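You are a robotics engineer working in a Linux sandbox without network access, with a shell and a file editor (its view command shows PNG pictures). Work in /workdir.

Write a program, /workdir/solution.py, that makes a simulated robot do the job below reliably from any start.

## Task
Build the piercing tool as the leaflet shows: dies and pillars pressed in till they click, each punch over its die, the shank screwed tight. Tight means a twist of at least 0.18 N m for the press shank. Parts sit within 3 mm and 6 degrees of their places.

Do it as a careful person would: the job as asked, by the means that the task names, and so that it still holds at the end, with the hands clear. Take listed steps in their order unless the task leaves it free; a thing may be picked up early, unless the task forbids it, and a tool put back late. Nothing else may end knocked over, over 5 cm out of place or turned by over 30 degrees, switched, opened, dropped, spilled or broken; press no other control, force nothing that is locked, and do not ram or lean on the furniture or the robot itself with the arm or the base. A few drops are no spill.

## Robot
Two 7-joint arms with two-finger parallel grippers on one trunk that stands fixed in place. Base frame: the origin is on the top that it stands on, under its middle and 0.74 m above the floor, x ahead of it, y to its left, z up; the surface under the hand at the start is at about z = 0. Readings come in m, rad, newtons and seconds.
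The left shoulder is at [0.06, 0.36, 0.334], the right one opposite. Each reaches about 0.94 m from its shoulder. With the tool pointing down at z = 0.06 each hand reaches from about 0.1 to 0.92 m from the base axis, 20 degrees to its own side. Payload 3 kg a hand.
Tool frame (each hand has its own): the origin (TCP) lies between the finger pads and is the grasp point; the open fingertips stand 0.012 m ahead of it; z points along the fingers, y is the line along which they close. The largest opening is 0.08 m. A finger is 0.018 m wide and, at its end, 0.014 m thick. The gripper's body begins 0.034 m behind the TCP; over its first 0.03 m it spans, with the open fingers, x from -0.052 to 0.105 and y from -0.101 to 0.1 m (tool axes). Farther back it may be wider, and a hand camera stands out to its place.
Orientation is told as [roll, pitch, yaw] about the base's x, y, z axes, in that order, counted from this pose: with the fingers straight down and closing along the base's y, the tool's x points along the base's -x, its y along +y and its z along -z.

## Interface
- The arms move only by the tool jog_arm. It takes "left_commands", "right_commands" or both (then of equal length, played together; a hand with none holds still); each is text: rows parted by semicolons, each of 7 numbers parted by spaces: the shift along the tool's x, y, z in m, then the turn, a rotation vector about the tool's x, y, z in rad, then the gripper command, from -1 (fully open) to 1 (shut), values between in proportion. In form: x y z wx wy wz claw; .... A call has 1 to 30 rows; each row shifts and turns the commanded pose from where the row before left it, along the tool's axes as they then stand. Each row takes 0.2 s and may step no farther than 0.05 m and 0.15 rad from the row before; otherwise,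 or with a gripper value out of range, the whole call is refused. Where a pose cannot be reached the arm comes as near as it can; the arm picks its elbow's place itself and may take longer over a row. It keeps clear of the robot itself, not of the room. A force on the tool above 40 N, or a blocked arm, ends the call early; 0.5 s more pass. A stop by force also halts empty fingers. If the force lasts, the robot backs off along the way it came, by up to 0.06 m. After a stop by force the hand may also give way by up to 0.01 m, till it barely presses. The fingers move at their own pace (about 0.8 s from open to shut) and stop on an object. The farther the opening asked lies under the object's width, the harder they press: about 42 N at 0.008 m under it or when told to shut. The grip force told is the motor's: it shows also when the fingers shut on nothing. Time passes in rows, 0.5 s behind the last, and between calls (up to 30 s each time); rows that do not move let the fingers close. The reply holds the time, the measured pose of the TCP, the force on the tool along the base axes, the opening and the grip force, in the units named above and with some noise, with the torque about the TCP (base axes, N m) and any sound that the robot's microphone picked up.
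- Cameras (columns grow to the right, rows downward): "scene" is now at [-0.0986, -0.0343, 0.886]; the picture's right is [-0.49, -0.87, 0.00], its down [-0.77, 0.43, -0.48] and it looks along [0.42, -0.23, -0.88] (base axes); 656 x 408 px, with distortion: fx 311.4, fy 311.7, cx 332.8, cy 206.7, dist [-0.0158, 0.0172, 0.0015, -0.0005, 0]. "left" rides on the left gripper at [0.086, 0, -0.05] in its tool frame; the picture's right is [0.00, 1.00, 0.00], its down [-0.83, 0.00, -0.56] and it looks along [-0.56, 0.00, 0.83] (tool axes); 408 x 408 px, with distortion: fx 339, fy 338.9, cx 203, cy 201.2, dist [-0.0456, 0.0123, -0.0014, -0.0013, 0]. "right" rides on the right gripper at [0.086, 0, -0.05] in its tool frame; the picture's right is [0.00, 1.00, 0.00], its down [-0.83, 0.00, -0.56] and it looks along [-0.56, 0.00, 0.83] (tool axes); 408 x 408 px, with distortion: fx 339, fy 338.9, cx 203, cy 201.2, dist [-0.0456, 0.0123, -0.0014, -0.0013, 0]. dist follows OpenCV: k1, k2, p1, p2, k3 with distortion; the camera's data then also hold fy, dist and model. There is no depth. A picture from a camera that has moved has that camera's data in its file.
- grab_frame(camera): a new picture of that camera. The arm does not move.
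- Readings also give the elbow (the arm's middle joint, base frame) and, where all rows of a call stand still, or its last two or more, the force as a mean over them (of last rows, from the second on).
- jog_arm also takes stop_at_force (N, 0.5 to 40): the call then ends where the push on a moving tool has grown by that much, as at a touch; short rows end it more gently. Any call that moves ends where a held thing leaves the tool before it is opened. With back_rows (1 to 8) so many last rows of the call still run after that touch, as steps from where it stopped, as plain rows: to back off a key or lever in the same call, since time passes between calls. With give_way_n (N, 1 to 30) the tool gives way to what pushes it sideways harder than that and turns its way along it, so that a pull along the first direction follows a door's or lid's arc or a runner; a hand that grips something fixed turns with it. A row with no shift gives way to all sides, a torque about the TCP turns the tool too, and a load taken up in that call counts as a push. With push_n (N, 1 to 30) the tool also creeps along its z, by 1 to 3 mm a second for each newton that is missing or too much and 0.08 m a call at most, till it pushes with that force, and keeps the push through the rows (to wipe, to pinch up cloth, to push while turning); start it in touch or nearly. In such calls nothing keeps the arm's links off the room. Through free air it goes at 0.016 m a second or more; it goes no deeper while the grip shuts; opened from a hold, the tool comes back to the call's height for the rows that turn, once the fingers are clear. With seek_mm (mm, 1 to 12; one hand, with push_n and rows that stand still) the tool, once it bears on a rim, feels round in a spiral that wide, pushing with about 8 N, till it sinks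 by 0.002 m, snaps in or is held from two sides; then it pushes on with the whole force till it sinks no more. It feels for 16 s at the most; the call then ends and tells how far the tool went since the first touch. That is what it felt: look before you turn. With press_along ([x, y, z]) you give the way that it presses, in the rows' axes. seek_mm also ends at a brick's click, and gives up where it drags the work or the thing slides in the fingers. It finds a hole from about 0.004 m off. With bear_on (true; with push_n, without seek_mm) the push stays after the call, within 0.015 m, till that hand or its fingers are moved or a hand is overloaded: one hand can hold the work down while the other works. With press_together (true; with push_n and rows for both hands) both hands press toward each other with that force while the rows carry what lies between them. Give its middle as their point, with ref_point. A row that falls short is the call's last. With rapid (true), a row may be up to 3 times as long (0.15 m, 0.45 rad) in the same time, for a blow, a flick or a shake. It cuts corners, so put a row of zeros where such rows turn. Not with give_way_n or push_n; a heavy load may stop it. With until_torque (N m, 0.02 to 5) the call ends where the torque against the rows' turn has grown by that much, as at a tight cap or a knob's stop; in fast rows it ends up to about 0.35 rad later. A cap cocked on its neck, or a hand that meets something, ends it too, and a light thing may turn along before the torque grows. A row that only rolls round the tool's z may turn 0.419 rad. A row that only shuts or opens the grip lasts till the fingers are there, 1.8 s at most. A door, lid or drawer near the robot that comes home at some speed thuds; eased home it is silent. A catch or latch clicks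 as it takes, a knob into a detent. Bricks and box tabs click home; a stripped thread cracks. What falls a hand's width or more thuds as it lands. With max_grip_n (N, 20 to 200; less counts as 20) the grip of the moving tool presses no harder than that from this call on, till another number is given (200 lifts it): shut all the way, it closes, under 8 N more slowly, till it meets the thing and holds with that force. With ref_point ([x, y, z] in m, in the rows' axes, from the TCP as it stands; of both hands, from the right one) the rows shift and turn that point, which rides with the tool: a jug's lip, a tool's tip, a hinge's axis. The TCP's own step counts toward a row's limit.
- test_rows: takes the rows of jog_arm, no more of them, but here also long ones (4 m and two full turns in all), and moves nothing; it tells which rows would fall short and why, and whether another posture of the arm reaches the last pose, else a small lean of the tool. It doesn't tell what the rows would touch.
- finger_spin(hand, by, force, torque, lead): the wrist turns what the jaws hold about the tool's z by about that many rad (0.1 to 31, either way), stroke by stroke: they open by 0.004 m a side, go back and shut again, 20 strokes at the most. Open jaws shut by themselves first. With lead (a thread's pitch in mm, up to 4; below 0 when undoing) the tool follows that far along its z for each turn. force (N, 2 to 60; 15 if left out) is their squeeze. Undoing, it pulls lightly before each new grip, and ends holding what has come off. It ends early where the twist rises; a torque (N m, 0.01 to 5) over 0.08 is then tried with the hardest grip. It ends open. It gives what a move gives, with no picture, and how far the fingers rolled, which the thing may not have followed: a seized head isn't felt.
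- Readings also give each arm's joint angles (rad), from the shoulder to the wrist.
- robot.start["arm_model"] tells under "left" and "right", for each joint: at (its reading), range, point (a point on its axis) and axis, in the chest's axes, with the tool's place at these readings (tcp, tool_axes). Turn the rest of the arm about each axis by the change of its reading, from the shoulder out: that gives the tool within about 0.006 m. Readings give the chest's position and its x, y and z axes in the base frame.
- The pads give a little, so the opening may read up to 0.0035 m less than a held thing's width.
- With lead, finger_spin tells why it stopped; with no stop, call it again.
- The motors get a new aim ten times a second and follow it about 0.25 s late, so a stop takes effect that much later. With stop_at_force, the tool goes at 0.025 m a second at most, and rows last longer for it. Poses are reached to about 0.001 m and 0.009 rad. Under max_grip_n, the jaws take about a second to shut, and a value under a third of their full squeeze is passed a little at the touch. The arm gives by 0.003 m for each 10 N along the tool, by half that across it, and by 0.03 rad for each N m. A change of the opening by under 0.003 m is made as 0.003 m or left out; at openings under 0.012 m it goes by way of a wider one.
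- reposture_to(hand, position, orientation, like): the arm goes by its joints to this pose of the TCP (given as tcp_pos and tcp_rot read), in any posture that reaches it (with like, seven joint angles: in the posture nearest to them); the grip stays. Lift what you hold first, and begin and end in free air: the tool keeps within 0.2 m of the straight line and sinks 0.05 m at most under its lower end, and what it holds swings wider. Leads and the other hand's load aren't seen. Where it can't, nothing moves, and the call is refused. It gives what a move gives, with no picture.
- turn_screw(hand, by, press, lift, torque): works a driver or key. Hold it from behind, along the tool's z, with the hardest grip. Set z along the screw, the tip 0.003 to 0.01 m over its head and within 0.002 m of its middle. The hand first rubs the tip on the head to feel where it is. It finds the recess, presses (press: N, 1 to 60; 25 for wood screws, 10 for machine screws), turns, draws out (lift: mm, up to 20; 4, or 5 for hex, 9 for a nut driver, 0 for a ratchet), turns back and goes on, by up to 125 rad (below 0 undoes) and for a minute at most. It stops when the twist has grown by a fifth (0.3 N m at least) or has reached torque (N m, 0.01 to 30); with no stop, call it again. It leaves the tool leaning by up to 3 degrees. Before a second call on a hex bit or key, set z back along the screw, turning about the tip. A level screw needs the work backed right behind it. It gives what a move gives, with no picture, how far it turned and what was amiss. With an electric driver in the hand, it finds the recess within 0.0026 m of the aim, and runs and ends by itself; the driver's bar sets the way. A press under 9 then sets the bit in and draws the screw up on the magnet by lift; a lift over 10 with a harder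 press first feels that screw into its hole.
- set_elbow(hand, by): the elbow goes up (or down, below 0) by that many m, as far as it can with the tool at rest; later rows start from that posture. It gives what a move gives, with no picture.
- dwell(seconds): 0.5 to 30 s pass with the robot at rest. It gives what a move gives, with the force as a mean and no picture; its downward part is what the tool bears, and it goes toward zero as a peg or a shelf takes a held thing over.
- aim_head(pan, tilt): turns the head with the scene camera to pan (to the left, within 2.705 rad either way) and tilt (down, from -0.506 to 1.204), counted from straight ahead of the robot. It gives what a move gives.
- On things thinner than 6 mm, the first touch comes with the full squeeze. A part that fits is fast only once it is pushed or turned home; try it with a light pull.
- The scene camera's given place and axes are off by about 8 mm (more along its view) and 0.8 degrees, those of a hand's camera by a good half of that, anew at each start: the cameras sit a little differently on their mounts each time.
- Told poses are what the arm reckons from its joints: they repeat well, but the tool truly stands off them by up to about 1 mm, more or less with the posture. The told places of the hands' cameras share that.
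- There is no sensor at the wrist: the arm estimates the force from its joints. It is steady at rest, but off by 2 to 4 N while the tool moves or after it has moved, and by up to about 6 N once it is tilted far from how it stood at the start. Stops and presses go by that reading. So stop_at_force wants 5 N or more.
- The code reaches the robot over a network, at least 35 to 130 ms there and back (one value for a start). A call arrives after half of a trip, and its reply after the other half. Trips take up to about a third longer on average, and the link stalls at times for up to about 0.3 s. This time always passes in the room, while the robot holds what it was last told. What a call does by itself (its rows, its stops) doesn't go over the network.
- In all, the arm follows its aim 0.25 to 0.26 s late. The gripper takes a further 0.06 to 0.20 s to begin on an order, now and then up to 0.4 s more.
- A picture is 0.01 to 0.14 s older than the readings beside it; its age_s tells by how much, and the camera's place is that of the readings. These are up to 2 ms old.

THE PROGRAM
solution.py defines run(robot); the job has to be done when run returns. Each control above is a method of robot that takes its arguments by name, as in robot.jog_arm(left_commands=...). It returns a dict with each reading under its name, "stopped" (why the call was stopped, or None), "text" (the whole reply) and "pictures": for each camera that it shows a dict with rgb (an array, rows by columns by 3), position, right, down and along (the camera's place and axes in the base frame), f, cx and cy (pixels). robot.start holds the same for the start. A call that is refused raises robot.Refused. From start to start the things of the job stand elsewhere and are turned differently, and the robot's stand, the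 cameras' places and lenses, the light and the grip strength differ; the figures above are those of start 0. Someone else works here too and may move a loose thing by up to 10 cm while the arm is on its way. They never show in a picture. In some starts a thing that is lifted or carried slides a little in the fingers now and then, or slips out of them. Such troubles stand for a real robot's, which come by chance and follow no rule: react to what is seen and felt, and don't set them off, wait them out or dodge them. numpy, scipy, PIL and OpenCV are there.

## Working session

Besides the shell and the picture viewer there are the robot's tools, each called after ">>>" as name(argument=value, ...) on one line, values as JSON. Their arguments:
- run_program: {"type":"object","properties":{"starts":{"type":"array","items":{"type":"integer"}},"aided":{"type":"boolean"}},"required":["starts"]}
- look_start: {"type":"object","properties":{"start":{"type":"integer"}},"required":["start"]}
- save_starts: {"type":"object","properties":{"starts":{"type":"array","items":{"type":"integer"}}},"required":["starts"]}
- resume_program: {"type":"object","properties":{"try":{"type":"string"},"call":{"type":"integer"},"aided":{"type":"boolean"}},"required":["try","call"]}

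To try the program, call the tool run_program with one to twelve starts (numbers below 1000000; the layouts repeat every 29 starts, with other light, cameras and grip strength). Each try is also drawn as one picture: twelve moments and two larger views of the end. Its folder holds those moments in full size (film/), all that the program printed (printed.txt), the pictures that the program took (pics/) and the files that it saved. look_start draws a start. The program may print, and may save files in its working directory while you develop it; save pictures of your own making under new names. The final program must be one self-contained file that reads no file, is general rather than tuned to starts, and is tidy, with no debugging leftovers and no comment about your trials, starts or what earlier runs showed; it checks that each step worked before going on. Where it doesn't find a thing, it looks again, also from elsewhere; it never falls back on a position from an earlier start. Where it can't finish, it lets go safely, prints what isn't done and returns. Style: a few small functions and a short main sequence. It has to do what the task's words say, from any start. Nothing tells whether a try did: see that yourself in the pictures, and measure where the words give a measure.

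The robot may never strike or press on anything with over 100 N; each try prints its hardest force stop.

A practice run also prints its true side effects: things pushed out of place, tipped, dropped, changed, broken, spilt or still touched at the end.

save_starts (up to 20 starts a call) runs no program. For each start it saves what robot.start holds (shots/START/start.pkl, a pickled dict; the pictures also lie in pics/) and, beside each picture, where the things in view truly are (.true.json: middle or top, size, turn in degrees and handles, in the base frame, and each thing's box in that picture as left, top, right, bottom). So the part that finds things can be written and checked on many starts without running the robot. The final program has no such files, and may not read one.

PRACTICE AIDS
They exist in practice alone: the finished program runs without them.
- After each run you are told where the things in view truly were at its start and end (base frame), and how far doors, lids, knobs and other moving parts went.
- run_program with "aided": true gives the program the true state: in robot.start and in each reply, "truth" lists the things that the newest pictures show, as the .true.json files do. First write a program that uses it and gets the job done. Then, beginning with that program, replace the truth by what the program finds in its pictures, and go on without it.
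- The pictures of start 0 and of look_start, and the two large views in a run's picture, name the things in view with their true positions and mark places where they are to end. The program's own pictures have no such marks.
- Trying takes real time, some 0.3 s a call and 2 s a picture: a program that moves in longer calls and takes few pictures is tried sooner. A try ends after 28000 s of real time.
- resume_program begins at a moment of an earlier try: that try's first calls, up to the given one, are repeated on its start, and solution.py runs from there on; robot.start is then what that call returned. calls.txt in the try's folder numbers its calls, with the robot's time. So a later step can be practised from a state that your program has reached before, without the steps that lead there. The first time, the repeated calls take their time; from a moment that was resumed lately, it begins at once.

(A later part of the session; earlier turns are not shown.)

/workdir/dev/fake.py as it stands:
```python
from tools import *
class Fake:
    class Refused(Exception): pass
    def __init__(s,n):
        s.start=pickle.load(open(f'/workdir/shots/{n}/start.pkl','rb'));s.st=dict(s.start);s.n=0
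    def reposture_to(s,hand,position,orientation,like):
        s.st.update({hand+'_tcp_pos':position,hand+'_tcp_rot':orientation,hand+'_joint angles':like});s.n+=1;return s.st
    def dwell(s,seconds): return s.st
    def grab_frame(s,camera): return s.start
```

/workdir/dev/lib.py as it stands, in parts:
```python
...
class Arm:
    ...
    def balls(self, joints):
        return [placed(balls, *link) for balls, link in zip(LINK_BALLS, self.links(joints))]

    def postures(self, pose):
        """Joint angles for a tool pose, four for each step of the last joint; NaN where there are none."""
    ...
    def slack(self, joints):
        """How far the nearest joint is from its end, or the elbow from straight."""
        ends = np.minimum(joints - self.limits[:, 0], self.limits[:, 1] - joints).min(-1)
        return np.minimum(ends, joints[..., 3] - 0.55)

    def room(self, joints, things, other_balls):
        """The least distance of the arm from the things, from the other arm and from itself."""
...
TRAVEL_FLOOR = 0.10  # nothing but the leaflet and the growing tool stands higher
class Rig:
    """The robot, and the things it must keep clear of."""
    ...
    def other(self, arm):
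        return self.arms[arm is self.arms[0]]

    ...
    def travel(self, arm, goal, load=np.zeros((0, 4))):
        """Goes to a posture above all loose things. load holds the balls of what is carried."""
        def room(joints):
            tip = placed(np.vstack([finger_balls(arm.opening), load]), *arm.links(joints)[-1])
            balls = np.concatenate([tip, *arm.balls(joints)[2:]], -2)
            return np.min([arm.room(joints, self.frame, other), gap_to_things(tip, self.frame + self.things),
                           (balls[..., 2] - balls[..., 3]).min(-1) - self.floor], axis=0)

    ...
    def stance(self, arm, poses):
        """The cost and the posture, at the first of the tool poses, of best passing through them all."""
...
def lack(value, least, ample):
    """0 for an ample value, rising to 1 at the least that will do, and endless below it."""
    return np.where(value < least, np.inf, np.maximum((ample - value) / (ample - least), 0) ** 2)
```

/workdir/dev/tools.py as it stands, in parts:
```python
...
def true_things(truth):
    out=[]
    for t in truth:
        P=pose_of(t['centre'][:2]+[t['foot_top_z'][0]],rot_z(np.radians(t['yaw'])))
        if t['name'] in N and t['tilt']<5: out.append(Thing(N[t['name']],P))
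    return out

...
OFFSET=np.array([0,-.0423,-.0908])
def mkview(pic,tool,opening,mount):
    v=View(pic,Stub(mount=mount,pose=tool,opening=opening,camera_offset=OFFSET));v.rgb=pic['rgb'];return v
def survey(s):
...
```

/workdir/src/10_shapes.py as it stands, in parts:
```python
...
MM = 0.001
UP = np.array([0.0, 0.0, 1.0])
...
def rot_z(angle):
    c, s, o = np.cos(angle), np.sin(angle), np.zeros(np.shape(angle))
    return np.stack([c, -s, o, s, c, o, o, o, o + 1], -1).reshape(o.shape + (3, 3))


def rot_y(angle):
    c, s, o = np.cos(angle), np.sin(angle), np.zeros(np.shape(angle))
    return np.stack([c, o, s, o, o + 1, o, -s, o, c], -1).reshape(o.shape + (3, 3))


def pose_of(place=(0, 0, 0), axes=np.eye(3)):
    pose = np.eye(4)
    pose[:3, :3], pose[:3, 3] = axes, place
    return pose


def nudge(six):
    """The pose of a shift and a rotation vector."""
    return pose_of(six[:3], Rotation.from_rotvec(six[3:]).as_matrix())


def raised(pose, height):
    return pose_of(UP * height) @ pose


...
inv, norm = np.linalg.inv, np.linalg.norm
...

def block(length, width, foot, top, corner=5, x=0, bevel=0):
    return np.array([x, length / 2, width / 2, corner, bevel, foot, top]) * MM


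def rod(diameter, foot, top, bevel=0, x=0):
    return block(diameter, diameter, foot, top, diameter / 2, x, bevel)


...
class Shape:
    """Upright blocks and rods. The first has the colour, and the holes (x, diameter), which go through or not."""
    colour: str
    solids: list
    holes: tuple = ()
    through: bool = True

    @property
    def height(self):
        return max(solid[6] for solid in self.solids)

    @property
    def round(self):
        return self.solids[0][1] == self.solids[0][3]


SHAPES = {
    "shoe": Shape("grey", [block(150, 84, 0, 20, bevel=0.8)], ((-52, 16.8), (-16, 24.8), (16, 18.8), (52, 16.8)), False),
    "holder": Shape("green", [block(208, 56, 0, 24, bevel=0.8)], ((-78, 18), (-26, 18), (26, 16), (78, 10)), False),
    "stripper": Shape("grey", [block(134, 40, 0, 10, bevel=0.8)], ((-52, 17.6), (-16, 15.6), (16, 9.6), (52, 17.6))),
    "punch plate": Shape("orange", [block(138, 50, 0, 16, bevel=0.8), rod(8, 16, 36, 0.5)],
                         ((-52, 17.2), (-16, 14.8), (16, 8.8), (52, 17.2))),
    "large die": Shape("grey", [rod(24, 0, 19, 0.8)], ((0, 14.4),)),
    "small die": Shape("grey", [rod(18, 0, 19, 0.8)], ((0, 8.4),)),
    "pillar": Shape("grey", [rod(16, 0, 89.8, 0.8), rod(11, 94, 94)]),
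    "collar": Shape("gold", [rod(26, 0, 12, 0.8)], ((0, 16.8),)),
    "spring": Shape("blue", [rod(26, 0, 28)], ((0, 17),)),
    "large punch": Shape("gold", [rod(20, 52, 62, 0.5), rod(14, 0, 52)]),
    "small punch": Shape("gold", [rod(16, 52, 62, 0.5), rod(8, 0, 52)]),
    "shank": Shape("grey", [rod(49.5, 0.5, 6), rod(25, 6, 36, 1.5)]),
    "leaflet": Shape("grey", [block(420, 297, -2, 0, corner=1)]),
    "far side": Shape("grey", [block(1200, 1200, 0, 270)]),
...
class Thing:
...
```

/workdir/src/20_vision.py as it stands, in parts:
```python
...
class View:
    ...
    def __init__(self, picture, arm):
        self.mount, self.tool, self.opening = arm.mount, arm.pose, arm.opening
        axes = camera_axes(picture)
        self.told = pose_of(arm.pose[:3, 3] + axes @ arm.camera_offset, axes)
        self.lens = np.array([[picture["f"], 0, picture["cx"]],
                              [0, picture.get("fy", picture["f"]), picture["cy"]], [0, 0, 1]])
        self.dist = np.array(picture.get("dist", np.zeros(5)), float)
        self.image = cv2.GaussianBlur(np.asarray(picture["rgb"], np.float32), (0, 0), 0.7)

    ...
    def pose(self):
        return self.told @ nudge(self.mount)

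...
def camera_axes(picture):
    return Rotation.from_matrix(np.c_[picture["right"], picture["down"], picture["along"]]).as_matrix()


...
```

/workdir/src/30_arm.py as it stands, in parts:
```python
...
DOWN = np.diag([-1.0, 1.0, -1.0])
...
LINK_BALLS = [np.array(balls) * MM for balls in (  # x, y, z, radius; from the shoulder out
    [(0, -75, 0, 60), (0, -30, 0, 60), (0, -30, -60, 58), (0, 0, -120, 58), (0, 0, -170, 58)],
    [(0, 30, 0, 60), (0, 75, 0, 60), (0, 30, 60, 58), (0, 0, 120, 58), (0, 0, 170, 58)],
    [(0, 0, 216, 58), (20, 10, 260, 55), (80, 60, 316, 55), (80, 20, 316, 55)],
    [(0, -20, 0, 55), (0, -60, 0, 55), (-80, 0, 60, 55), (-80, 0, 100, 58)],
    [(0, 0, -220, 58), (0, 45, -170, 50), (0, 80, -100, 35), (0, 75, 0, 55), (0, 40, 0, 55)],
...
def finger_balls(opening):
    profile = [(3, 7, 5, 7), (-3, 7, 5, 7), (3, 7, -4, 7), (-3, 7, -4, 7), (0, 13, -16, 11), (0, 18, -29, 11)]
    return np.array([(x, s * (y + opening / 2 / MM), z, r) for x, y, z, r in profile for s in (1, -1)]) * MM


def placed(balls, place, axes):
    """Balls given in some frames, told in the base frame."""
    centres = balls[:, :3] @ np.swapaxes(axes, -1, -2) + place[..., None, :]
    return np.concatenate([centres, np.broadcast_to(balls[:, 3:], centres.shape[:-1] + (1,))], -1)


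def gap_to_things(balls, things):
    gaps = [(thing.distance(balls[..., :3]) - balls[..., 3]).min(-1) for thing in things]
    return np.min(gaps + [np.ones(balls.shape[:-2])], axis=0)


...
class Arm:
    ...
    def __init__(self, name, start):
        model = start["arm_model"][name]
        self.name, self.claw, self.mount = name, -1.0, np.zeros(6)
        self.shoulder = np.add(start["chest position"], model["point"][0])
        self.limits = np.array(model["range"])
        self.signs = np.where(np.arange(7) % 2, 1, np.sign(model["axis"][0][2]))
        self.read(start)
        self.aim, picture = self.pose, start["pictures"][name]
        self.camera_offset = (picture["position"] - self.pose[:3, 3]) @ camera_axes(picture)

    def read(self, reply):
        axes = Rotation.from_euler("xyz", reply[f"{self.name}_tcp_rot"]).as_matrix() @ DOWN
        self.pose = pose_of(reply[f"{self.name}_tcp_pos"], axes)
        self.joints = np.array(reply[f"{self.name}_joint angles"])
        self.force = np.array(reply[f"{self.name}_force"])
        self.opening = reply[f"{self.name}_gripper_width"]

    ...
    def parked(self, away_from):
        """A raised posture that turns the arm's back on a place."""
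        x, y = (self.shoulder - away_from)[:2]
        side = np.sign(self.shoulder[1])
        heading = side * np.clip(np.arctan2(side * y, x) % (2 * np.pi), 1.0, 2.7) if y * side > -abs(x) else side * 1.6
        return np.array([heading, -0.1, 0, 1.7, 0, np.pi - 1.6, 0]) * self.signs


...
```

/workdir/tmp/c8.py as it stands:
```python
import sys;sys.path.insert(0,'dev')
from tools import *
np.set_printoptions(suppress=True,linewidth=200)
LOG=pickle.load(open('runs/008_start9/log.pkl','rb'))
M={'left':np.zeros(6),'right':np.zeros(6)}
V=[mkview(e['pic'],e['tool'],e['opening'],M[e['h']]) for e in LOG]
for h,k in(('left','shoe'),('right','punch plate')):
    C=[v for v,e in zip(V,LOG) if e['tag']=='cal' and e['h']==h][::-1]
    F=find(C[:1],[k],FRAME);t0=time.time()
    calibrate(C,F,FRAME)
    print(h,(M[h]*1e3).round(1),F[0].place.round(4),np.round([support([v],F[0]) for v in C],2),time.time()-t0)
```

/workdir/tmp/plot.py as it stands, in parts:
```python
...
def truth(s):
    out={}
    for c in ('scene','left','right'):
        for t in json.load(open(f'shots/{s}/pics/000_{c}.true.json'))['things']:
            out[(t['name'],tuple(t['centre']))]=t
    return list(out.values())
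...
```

```bash
cd /workdir; python3 - <<'E'
s=open('src/10_shapes.py').read()
a=s.index('SHAPES = {'); b=s.index('    "leaflet": Shape')
s=s[:a]+'''SHAPES = {
    "shoe": Shape("grey", [block(150, 84, 0, 20)], ((-52, 16.6), (-16, 24.6), (16, 18.6), (52, 16.6)), False),
    "holder": Shape("green", [block(208, 56, 0, 24)], ((-78, 18), (-26, 18), (26, 16), (78, 10)), False),
    "stripper": Shape("grey", [block(134, 40, 0, 10)], ((-52, 17.4), (-16, 15.4), (16, 9.6), (52, 17.4))),
    "punch plate": Shape("orange", [block(138, 50, 0, 16), rod(8, 16, 36)], ((-52, 17), (-16, 14.7), (16, 8.7), (52, 17))),
    "large die": Shape("grey", [rod(24, 0, 19)], ((0, 14.2),)),
    "small die": Shape("grey", [rod(18, 0, 19)], ((0, 8.2),)),
    "pillar": Shape("grey", [rod(16, 0, 89.7), rod(11, 94, 94, 0)]),
    "collar": Shape("gold", [rod(26, 0, 12)], ((0, 16.7),)),
    "spring": Shape("blue", [rod(26, 0, 28, 0)], ((0, 16.7),)),
    "large punch": Shape("gold", [rod(20, 52, 62), rod(14, 0, 52, 0)]),
    "small punch": Shape("gold", [rod(16, 52, 62), rod(8, 0, 52, 0)]),
    "shank": Shape("grey", [rod(50, 0, 6), rod(25, 5, 36, 1.5)]),
'''+s[b:]
s=s.replace("x=0, bevel=0):","x=0, bevel=0.7):").replace("def rod(diameter, foot, top, bevel=0, x=0)","def rod(diameter, foot, top, bevel=0.7, x=0)").replace("block(420, 297, -2, 0, corner=1)","block(420, 297, -4, 0)")
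s=s.replace('''    @property
    def round(self):''','''    @property
    def width(self):
        return 2 * self.solids[0][2]

    @property
    def round(self):''')
open('src/10_shapes.py','w').write(s)
s=open('src/30_arm.py').read()
s=s.replace('''        self.aim, picture = self.pose, start["pictures"][name]
        self.camera_offset = (picture["position"] - self.pose[:3, 3]) @ camera_axes(picture)
''','''        picture = start["pictures"][name]
        self.camera = inv(self.pose) @ pose_of(picture["position"], camera_axes(picture))
        self.aim = self.pose  # the commanded pose, which the rows of a move start from
        self.load = None  # the thing in the fingers, with its pose in the tool's frame
''')
open('src/30_arm.py','w').write(s)
s=open('src/20_vision.py').read()
s=s.replace("arm.pose[:3, 3] + axes @ arm.camera_offset","arm.pose[:3, 3] - axes @ inv(arm.camera)[:3, 3]")
open('src/20_vision.py','w').write(s)
s=open('dev/tools.py').read()
s=s.replace("camera_offset=OFFSET","camera=inv(pose_of(-OFFSET))")
open('dev/tools.py','w').write(s)
E
cat > src/50_planning.py <<'E'
# ---------------------------------------------------------------- choosing grips

GRIPS = {  # the width between the pads, and the TCP's height over the foot (mm)
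    "large die": (24, 19), "small die": (18, 19), "pillar": (16, 84), "collar": (26, 14.5), "spring": (26, 23),
    "stripper": (40, 14), "punch plate": (50, 15), "large punch": (20, 63), "small punch": (16, 63), "shank": (25, 27)}
TURNS = np.arange(24) * np.pi / 12


@dataclass
class Reach:
    """A way to come straight down to a tool pose from a posture above it."""
    cost: float = np.inf
    tool: np.ndarray = None
    posture: np.ndarray = None


def above(tool, hang):
    """The pose over a tool pose at which something that hangs so far under the TCP can travel."""
    return raised(tool, max(0.04, TRAVEL_FLOOR + 0.025 + hang - tool[2, 3]))


def best_reach(rig, arm, options, things, opening, hang=0.015):
    """The cheapest of the options (cost, tool pose), given the room for the hand and for the camera's sight."""
    costs, tools = (np.array(column) for column in zip(*options))
    places, axes = tools[:, None, :3, 3] + np.outer([0, 0.015, 0.03], UP), tools[:, None, :3, :3]
    hand = np.vstack([LINK_BALLS[6], finger_balls(opening)])
    sight = np.c_[np.linspace(arm.camera[:3, 3], [0.025, 0, 0.6 * hang], 8), np.zeros(8)]
    costs = costs + 3 * lack(gap_to_things(placed(hand, places, axes), things).min(1), 0.001, 0.012)
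    costs += gap_to_things(placed(sight, places, axes), things)[:, 2] < 0.008
    best = Reach()
    for i in np.argsort(costs):
        if costs[i] < best.cost - 0.1:
            cost, posture = rig.stance(arm, [above(tools[i], hang), tools[i]])
            best = min(best, Reach(costs[i] + cost, tools[i], posture), key=lambda reach: reach.cost)
    return best


def turned(pose, kind):
    """A pose, and for a round thing all those that look the same."""
    return [pose @ pose_of(axes=rot_z(turn)) for turn in (TURNS if SHAPES[kind].round else [0])]


def grips(kind):
    """Costs and poses of the tool in the thing's frame: straight ones, then slanted ones."""
    height = GRIPS[kind][1] * MM
    for slant in (0, 0.25, -0.25, 0.5, -0.5):
        for turn in [0] if SHAPES[kind].round else [0, np.pi]:
            yield 5 * abs(slant), pose_of(UP * (height + 0.006 * abs(slant)), rot_z(turn) @ rot_y(slant) @ DOWN)


def plan_carry(rig, part, goals):
    """The cost, the arm, and its reaches for taking a part to the best of the goals (cost, pose)."""
    width, hang = np.array(GRIPS[part.kind]) * MM
    things = [thing for thing in rig.things if thing is not part]
    best = np.inf, None, None, None
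    for (cost, grip), arm in product(grips(part.kind), rig.arms):
        if cost < best[0]:
            takes = [(cost, pose @ grip) for pose in turned(part.pose, part.kind)]
            take = best_reach(rig, arm, takes, things, width + 0.014, hang)
            if take.cost < best[0]:
                puts = [(extra, pose @ grip) for extra, goal in goals for pose in turned(goal, part.kind)]
                put = best_reach(rig, arm, puts, things, width + 0.008, hang)
                best = min(best, (take.cost + put.cost, arm, take, put), key=lambda plan: plan[0])
    return best


E
sh dev/build.sh; cat > dev/plan_all.py <<'E'
from fake import *
from plot import truth
import os
os.chdir('/workdir')
ST=(('large die',-16,14,9,0),('small die',16,14,9,0),('pillar',-52,6,4,0),('pillar',52,6,4,0),('collar',-52,53,20,20),('collar',52,53,20,20),('stripper',0,40,32,30),('spring',-52,44,42,20),('spring',52,44,42,20),('punch plate',0,71,70,10),('large punch',-16,37,34,20),('small punch',16,37,34,20),('shank',0,96,96,0))
def world(s):
    rig=Rig(Fake(s));tr=truth(s);rig.things=true_things(tr);rig.floor=TRAVEL_FLOOR
    t=[t for t in tr if 'piercing tool' in t['name']][0];P=pose_of(t['centre'][:2]+[0],rot_z(np.radians(t['yaw'])))@pose_of((0,-.022,0))
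    rig.frame+=[Thing('leaflet',P@nudge([0,0,.133,1.06,0,0])),Thing('far side',P@pose_of((0,.69,0)))]
    for a in rig.arms: a.joints=a.parked(np.array([.4,0,0]))
    return rig
if __name__=='__main__':
  for s in map(int,sys.argv[1:]):
    rig=world(s);t0=time.time();shoe=[t for t in rig.things if t.kind=='shoe']
    if not shoe: print(s,'no shoe');continue
    shoe=shoe[0];done=[];out=[]
    for kind,x,rel,seat,spare in ST:
        part=[t for t in rig.things if t.kind==kind and t not in done]
        if not part: out.append('-');p=Thing(kind,shoe.pose@pose_of((x*MM,0,seat*MM)));rig.things.append(p);done.append(p);continue
        part=part[0]
        goals=[(e*.04,shoe.pose@pose_of((x*MM,0,(rel+e)*MM))) for e in np.arange(0,spare+1,5)]
        c,arm,a,b=plan_carry(rig,part,goals)
        out.append('XXX' if arm is None else '%s%.0f%s'%(arm.name[0],c,{0:'',1:'/',2:'//'}[round(np.arccos(min(1,-a.tool[2,2]))/.25)]))
        part.pose=shoe.pose@pose_of((x*MM,0,seat*MM));done.append(part)
    v=[best_reach(rig,a,[(0,shoe.pose@pose_of(UP*.123,rot_z(t)@DOWN)) for t in TURNS],[],.03).cost for a in rig.arms]
    print('%2d'%s,*['%-6s'%o for o in out],'vert',np.round(v,1),'%.0fs'%(time.time()-t0),flush=True)
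E
cd dev; (OMP_NUM_THREADS=1 python3 plan_all.py 0 1 2 3 33 5 6 7 8 9 10 11 12 13 14 > ../tmp/p1.txt 2>&1 &) ; OMP_NUM_THREADS=1 timeout 560 python3 plan_all.py 15 16 17 47 19 20 21 22 23 24 25 26 27 28 > ../tmp/p2.txt 2>&1; cat ../tmp/p1.txt ../tmp/p2.txt
```

```text
 0 l4     l4     l3/    l1     r1     r2     r2     l2/    r3/    l5     l1     l1     l1     vert [0.3 0.7] 20s
 1 r4     l4     l1     l1     r1     r1     r3     l2     r1     r1     r2     r1     l1     vert [0.3 0.3] 8s
 2 r4     r6/    l4//   r3//   r1     -      r3     r8//   r2     r4     r1     -      r4//   vert [inf 0.3] 11s
 3 r4     l6//   l5//   l3/    r3/    r3/    r5/    r8//   r1     r6/    r2     r1     l4/    vert [inf 0.4] 22s
33 l5//   r4/    l2     r4//   r2     r4/    r4/    r2     r3/    r1     r1     r3/    r3/    vert [inf 0.8] 15s
 5 r4     r4/    r3//   r2/    r1     r3/    r3     r1     r3/    l3     r1     l5//   r1     vert [inf 0.3] 17s
 6 l4/    l4     l3/    l1     r3/    l1     XXX    r3/    l1     l2     l1     l1     l2     vert [0.3 2. ] 18s
 7 l4     l4     l4/    l1     r1     r3/    r3     r2     l2/    l1     l4/    l3     l1     vert [0.3 1.1] 19s
 8 r4     -      l3/    l1     r1     -      r4/    l1     l1     l1     l1     l1     l1     vert [0.3 0.4] 6s
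 9 l4     l4     l1     l1     r3     r3     r3     r3     -      r2     l1     l4/    l3     vert [0.3 1.8] 15s
10 l5/    r9//   l3//   l1     r3/    l1     r3     l1     r3/    l3     l1     l1     l1     vert [0.3 2. ] 14s
11 r5//   r6//   l4//   r3//   r3/    r3/    r5     r3/    r7//   r4     l4//   r10//  r3/    vert [inf inf] 23s
12 r5/    l4     l4//   l1     l1     r3/    l4     r3/    l2     l2/    l3     l1     l5//   vert [0.3 1.8] 15s
13 l6//   l7//   l4//   r3//   r3/    r2     r5     r2     r2     r8/    r3/    r3     r4//   vert [inf 0.7] 17s
15 l4     l4     l2     l1     l3     r2     r5/    l2/    -      r2     l1     l1     l1     vert [0.3 2.2] 13s
16 r4     r4     r1     r1     r4/    r5/    l6     r10//  r3/    r5     r2     r2     r1     vert [inf 0.4] 28s
17 l4     l4     l2     l1     r1     l1     l3     r1     l1     r1     l2     r6//   r1     vert [0.3 0.8] 17s
47 l5/    l4     l1     l1     r1     r1     XXX    r1     r4/    r4     l1     r1     l3/    vert [0.4 0.3] 16s
19 r4     r4     l2     r2/    r2     r3     r8//   r2     r1     l3     r1     r1     r2     vert [2.2 0.3] 17s
20 l4     l4     l3/    l1     r3/    r5     r4     l1     l2     r3     l5/    l2/    l1     vert [0.3 inf] 18s
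21 r4     r4     r2/    r1     l3/    l7//   r8//   r1     r4     r2     r1     -      r1     vert [inf 0.3] 15s
22 l5/    r4     l1     l3/    r5/    l4/    r5     r2     r2     r3/    l2     r1     l3/    vert [2.  0.3] 16s
23 r4     l5/    l1     l1     r2     r2     r2     r1     r1     r1     l2     l3/    l1     vert [0.5 0.3] 13s
24 r4     r5//   l1     l2     r2     r3     r2     l3/    r3/    r1     r1     r2/    r1     vert [1.7 0.3] 13s
25 l5/    l6//   l3/    l5/    l4//   XXX    XXX    l1     l4/    r4     l1     l3     l1     vert [ 1. inf] 19s
26 l5/    r4     l2     r1     r1     r1     r4     r1     r1     r3     l2     l3     l3//   vert [1.9 0.3] 9s
27 l4     l4     l2     l1     r3/    l1     r3     l1     l2     r4/    l1     r6//   l1     vert [0.3 2.1] 14s
28 r5//   r6//   l3/    l5//   r2/    l5     l7//   r3/    l6//   l3     r4//   r4//   l4/    vert [inf inf] 22s
```

```bash
cd /workdir
tail -1 tmp/p1.txt; cd dev; cat > ../tmp/t.py <<'E'
import sys;sys.path.insert(0,'/workdir/dev')
from plan_all import *
np.set_printoptions(suppress=True,linewidth=200,precision=3)
for s in(11,28,25,13):
    rig=world(s);shoe=[t for t in rig.things if t.kind=='shoe'][0];print(s,shoe.place,np.degrees(np.arctan2(*shoe.pose[1::-1,0])).round(),[norm((shoe.place-a.shoulder)[:2]).round(3) for a in rig.arms])
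    for a in rig.arms:
      for z in(.03,.123,.16,.22):
        J=np.vstack([a.postures(shoe.pose@pose_of(UP*z,rot_z(t)@DOWN)) for t in TURNS]);J=J[np.isfinite(J).all(1)]
        if not len(J): continue
        sl=a.slack(J);J=J[sl>0];sl=sl[sl>0]
        if not len(J): print('  ',a.name,z,'limits');continue
        o=rig.other(a);rm=a.room(J,rig.frame,np.vstack(o.balls(o.parked(shoe.place))))
        i=np.argmax(np.minimum(sl,rm*5));print('  ',a.name,z,len(J),'slack',sl[i].round(3),'room',rm[i].round(3),J[i],'max slack',sl.max().round(2))
print(a.limits.T)
for s,k in((6,'stripper'),(47,'stripper'),(25,'stripper'),(25,'collar')):
    rig=world(s)
    for p in[t for t in rig.things if t.kind==k]:
        print(s,k,p.place,np.degrees(np.arctan2(*p.pose[1::-1,0])).round())
        w,h=np.array(GRIPS[k])*MM
        for a in rig.arms: print('   ',a.name,np.round([best_reach(rig,a,[(0,P@g) for P in turned(p.pose,k)],[t for t in rig.things if t is not p],w+.014,h).cost for c,g in grips(k)],1))
E
python3 ../tmp/t.py
```

```text
14 r4     l5/    l2     l3     r2/    l5//   r1     r2/    r2     r1     l3     l3     l3/    vert [2.1 0.3] 16s
11 [ 0.285 -0.5    0.   ] -113.0 [np.float64(0.889), np.float64(0.265)]
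   right 0.03 2968 slack 0.368 room 0.141 [-0.385  0.377 -0.346  2.619 -2.491 -0.208 -0.948] max slack 0.37
   right 0.123 1018 slack 0.106 room 0.111 [ 0.459  0.19  -1.133  2.62  -2.754 -0.47   0.432] max slack 0.11
   right 0.16 284 slack 0.033 room 0.062 [ 1.557  1.689 -1.695  3.004  1.463  1.704 -1.308] max slack 0.03
   right 0.22 573 slack 0.084 room 0.032 [-2.624  1.634  1.964  2.953 -1.195  1.705 -0.828] max slack 0.08
28 [0.261 0.446 0.   ] 164.0 [np.float64(0.219), np.float64(0.831)]
   left 0.03 1778 slack 0.286 room 0.068 [-0.408  0.304 -0.195  2.751 -2.574 -0.108  0.132] max slack 0.29
   left 0.123 1118 slack 0.145 room 0.054 [ 1.184  0.176 -1.737  2.774 -2.715 -0.431  1.392] max slack 0.14
   left 0.16 350 slack 0.029 room 0.047 [ 1.756  0.212 -2.28   2.756 -2.83  -0.547  1.272] max slack 0.03
   left 0.22 limits
25 [ 0.244 -0.389  0.   ] -151.0 [np.float64(0.771), np.float64(0.186)]
   left 0.03 487 slack 0.412 room 0.059 [-2.228 -1.316 -2.358  0.996 -0.864  1.117 -1.788] max slack 0.49
   left 0.123 543 slack 0.553 room 0.047 [ 1.451  0.982 -0.197  1.103  0.186  1.073 -1.908] max slack 0.56
   left 0.16 551 slack 0.507 room 0.048 [ 0.856  1.124  0.88   1.057 -0.812  1.279 -1.788] max slack 0.55
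   left 0.22 559 slack 0.468 room 0.05 [ 0.92   1.004  0.767  1.018 -0.646  1.333 -1.848] max slack 0.5
   right 0.03 1248 slack 0.2 room 0.062 [-0.289  0.266 -0.079  2.836 -2.661 -0.045 -0.828] max slack 0.2
   right 0.123 1232 slack 0.158 room 0.032 [ 1.816  0.203 -2.147  2.879 -2.703 -0.409 -0.468] max slack 0.16
   right 0.16 420 slack 0.037 room 0.058 [ 2.235  0.283 -2.53   2.858 -2.824 -0.539 -0.048] max slack 0.04
   right 0.22 limits
13 [0.251 0.34  0.   ] -120.0 [np.float64(0.192), np.float64(0.726)]
   left 0.03 1306 slack 0.215 room 0.061 [ 0.213  0.271  0.101  2.822  2.642 -0.056  1.332] max slack 0.22
   left 0.123 1216 slack 0.162 room 0.034 [-1.804  0.199  2.078  2.862  2.698 -0.414 -2.448] max slack 0.16
   left 0.16 412 slack 0.036 room 0.05 [-2.255  0.269  2.494  2.84   2.824 -0.54  -2.088] max slack 0.04
   left 0.22 limits
   right 0.03 651 slack 0.348 room 0.069 [-2.514 -1.336 -2.098  1.313 -1.177  1.144 -0.828] max slack 0.77
   right 0.123 699 slack 0.338 room 0.067 [ 0.517  1.39   1.36   1.349 -1.345  1.409 -0.528] max slack 0.88
   right 0.16 711 slack 0.346 room 0.065 [ 0.507  1.382  1.436  1.343 -1.355  1.485 -0.528] max slack 0.88
   right 0.22 715 slack 0.419 room 0.063 [ 0.515  1.309  1.487  1.31  -1.297  1.56  -1.068] max slack 0.84
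[[-2.862 -1.728 -2.862  0.105 -2.862 -0.576 -3.648]
 [ 2.862  1.728  2.862  3.037  2.862  3.124  2.077]]
6 stripper [ 0.163 -0.281  0.   ] -21.0
    left [inf inf inf inf inf inf inf inf inf inf]
    right [inf inf inf inf inf inf inf inf inf inf]
47 stripper [0.194 0.41  0.   ] 117.0
    left [inf inf inf inf inf inf inf inf inf inf]
    right [inf inf inf inf inf inf inf inf inf inf]
25 stripper [ 0.37  -0.312  0.   ] -52.0
    left [inf inf inf inf inf inf inf inf inf inf]
    right [inf inf inf inf inf inf 3.3 inf inf 3.4]
25 collar [ 0.402 -0.427  0.   ] 116.0
    left [inf inf inf 0.5 3. ]
    right [0.9 0.5 0.6 0.2 0.3]
25 collar [ 0.302 -0.542  0.   ] 68.0
    left [inf inf inf inf inf]
    right [inf 0.8 0.9 0.5 0.6]
```

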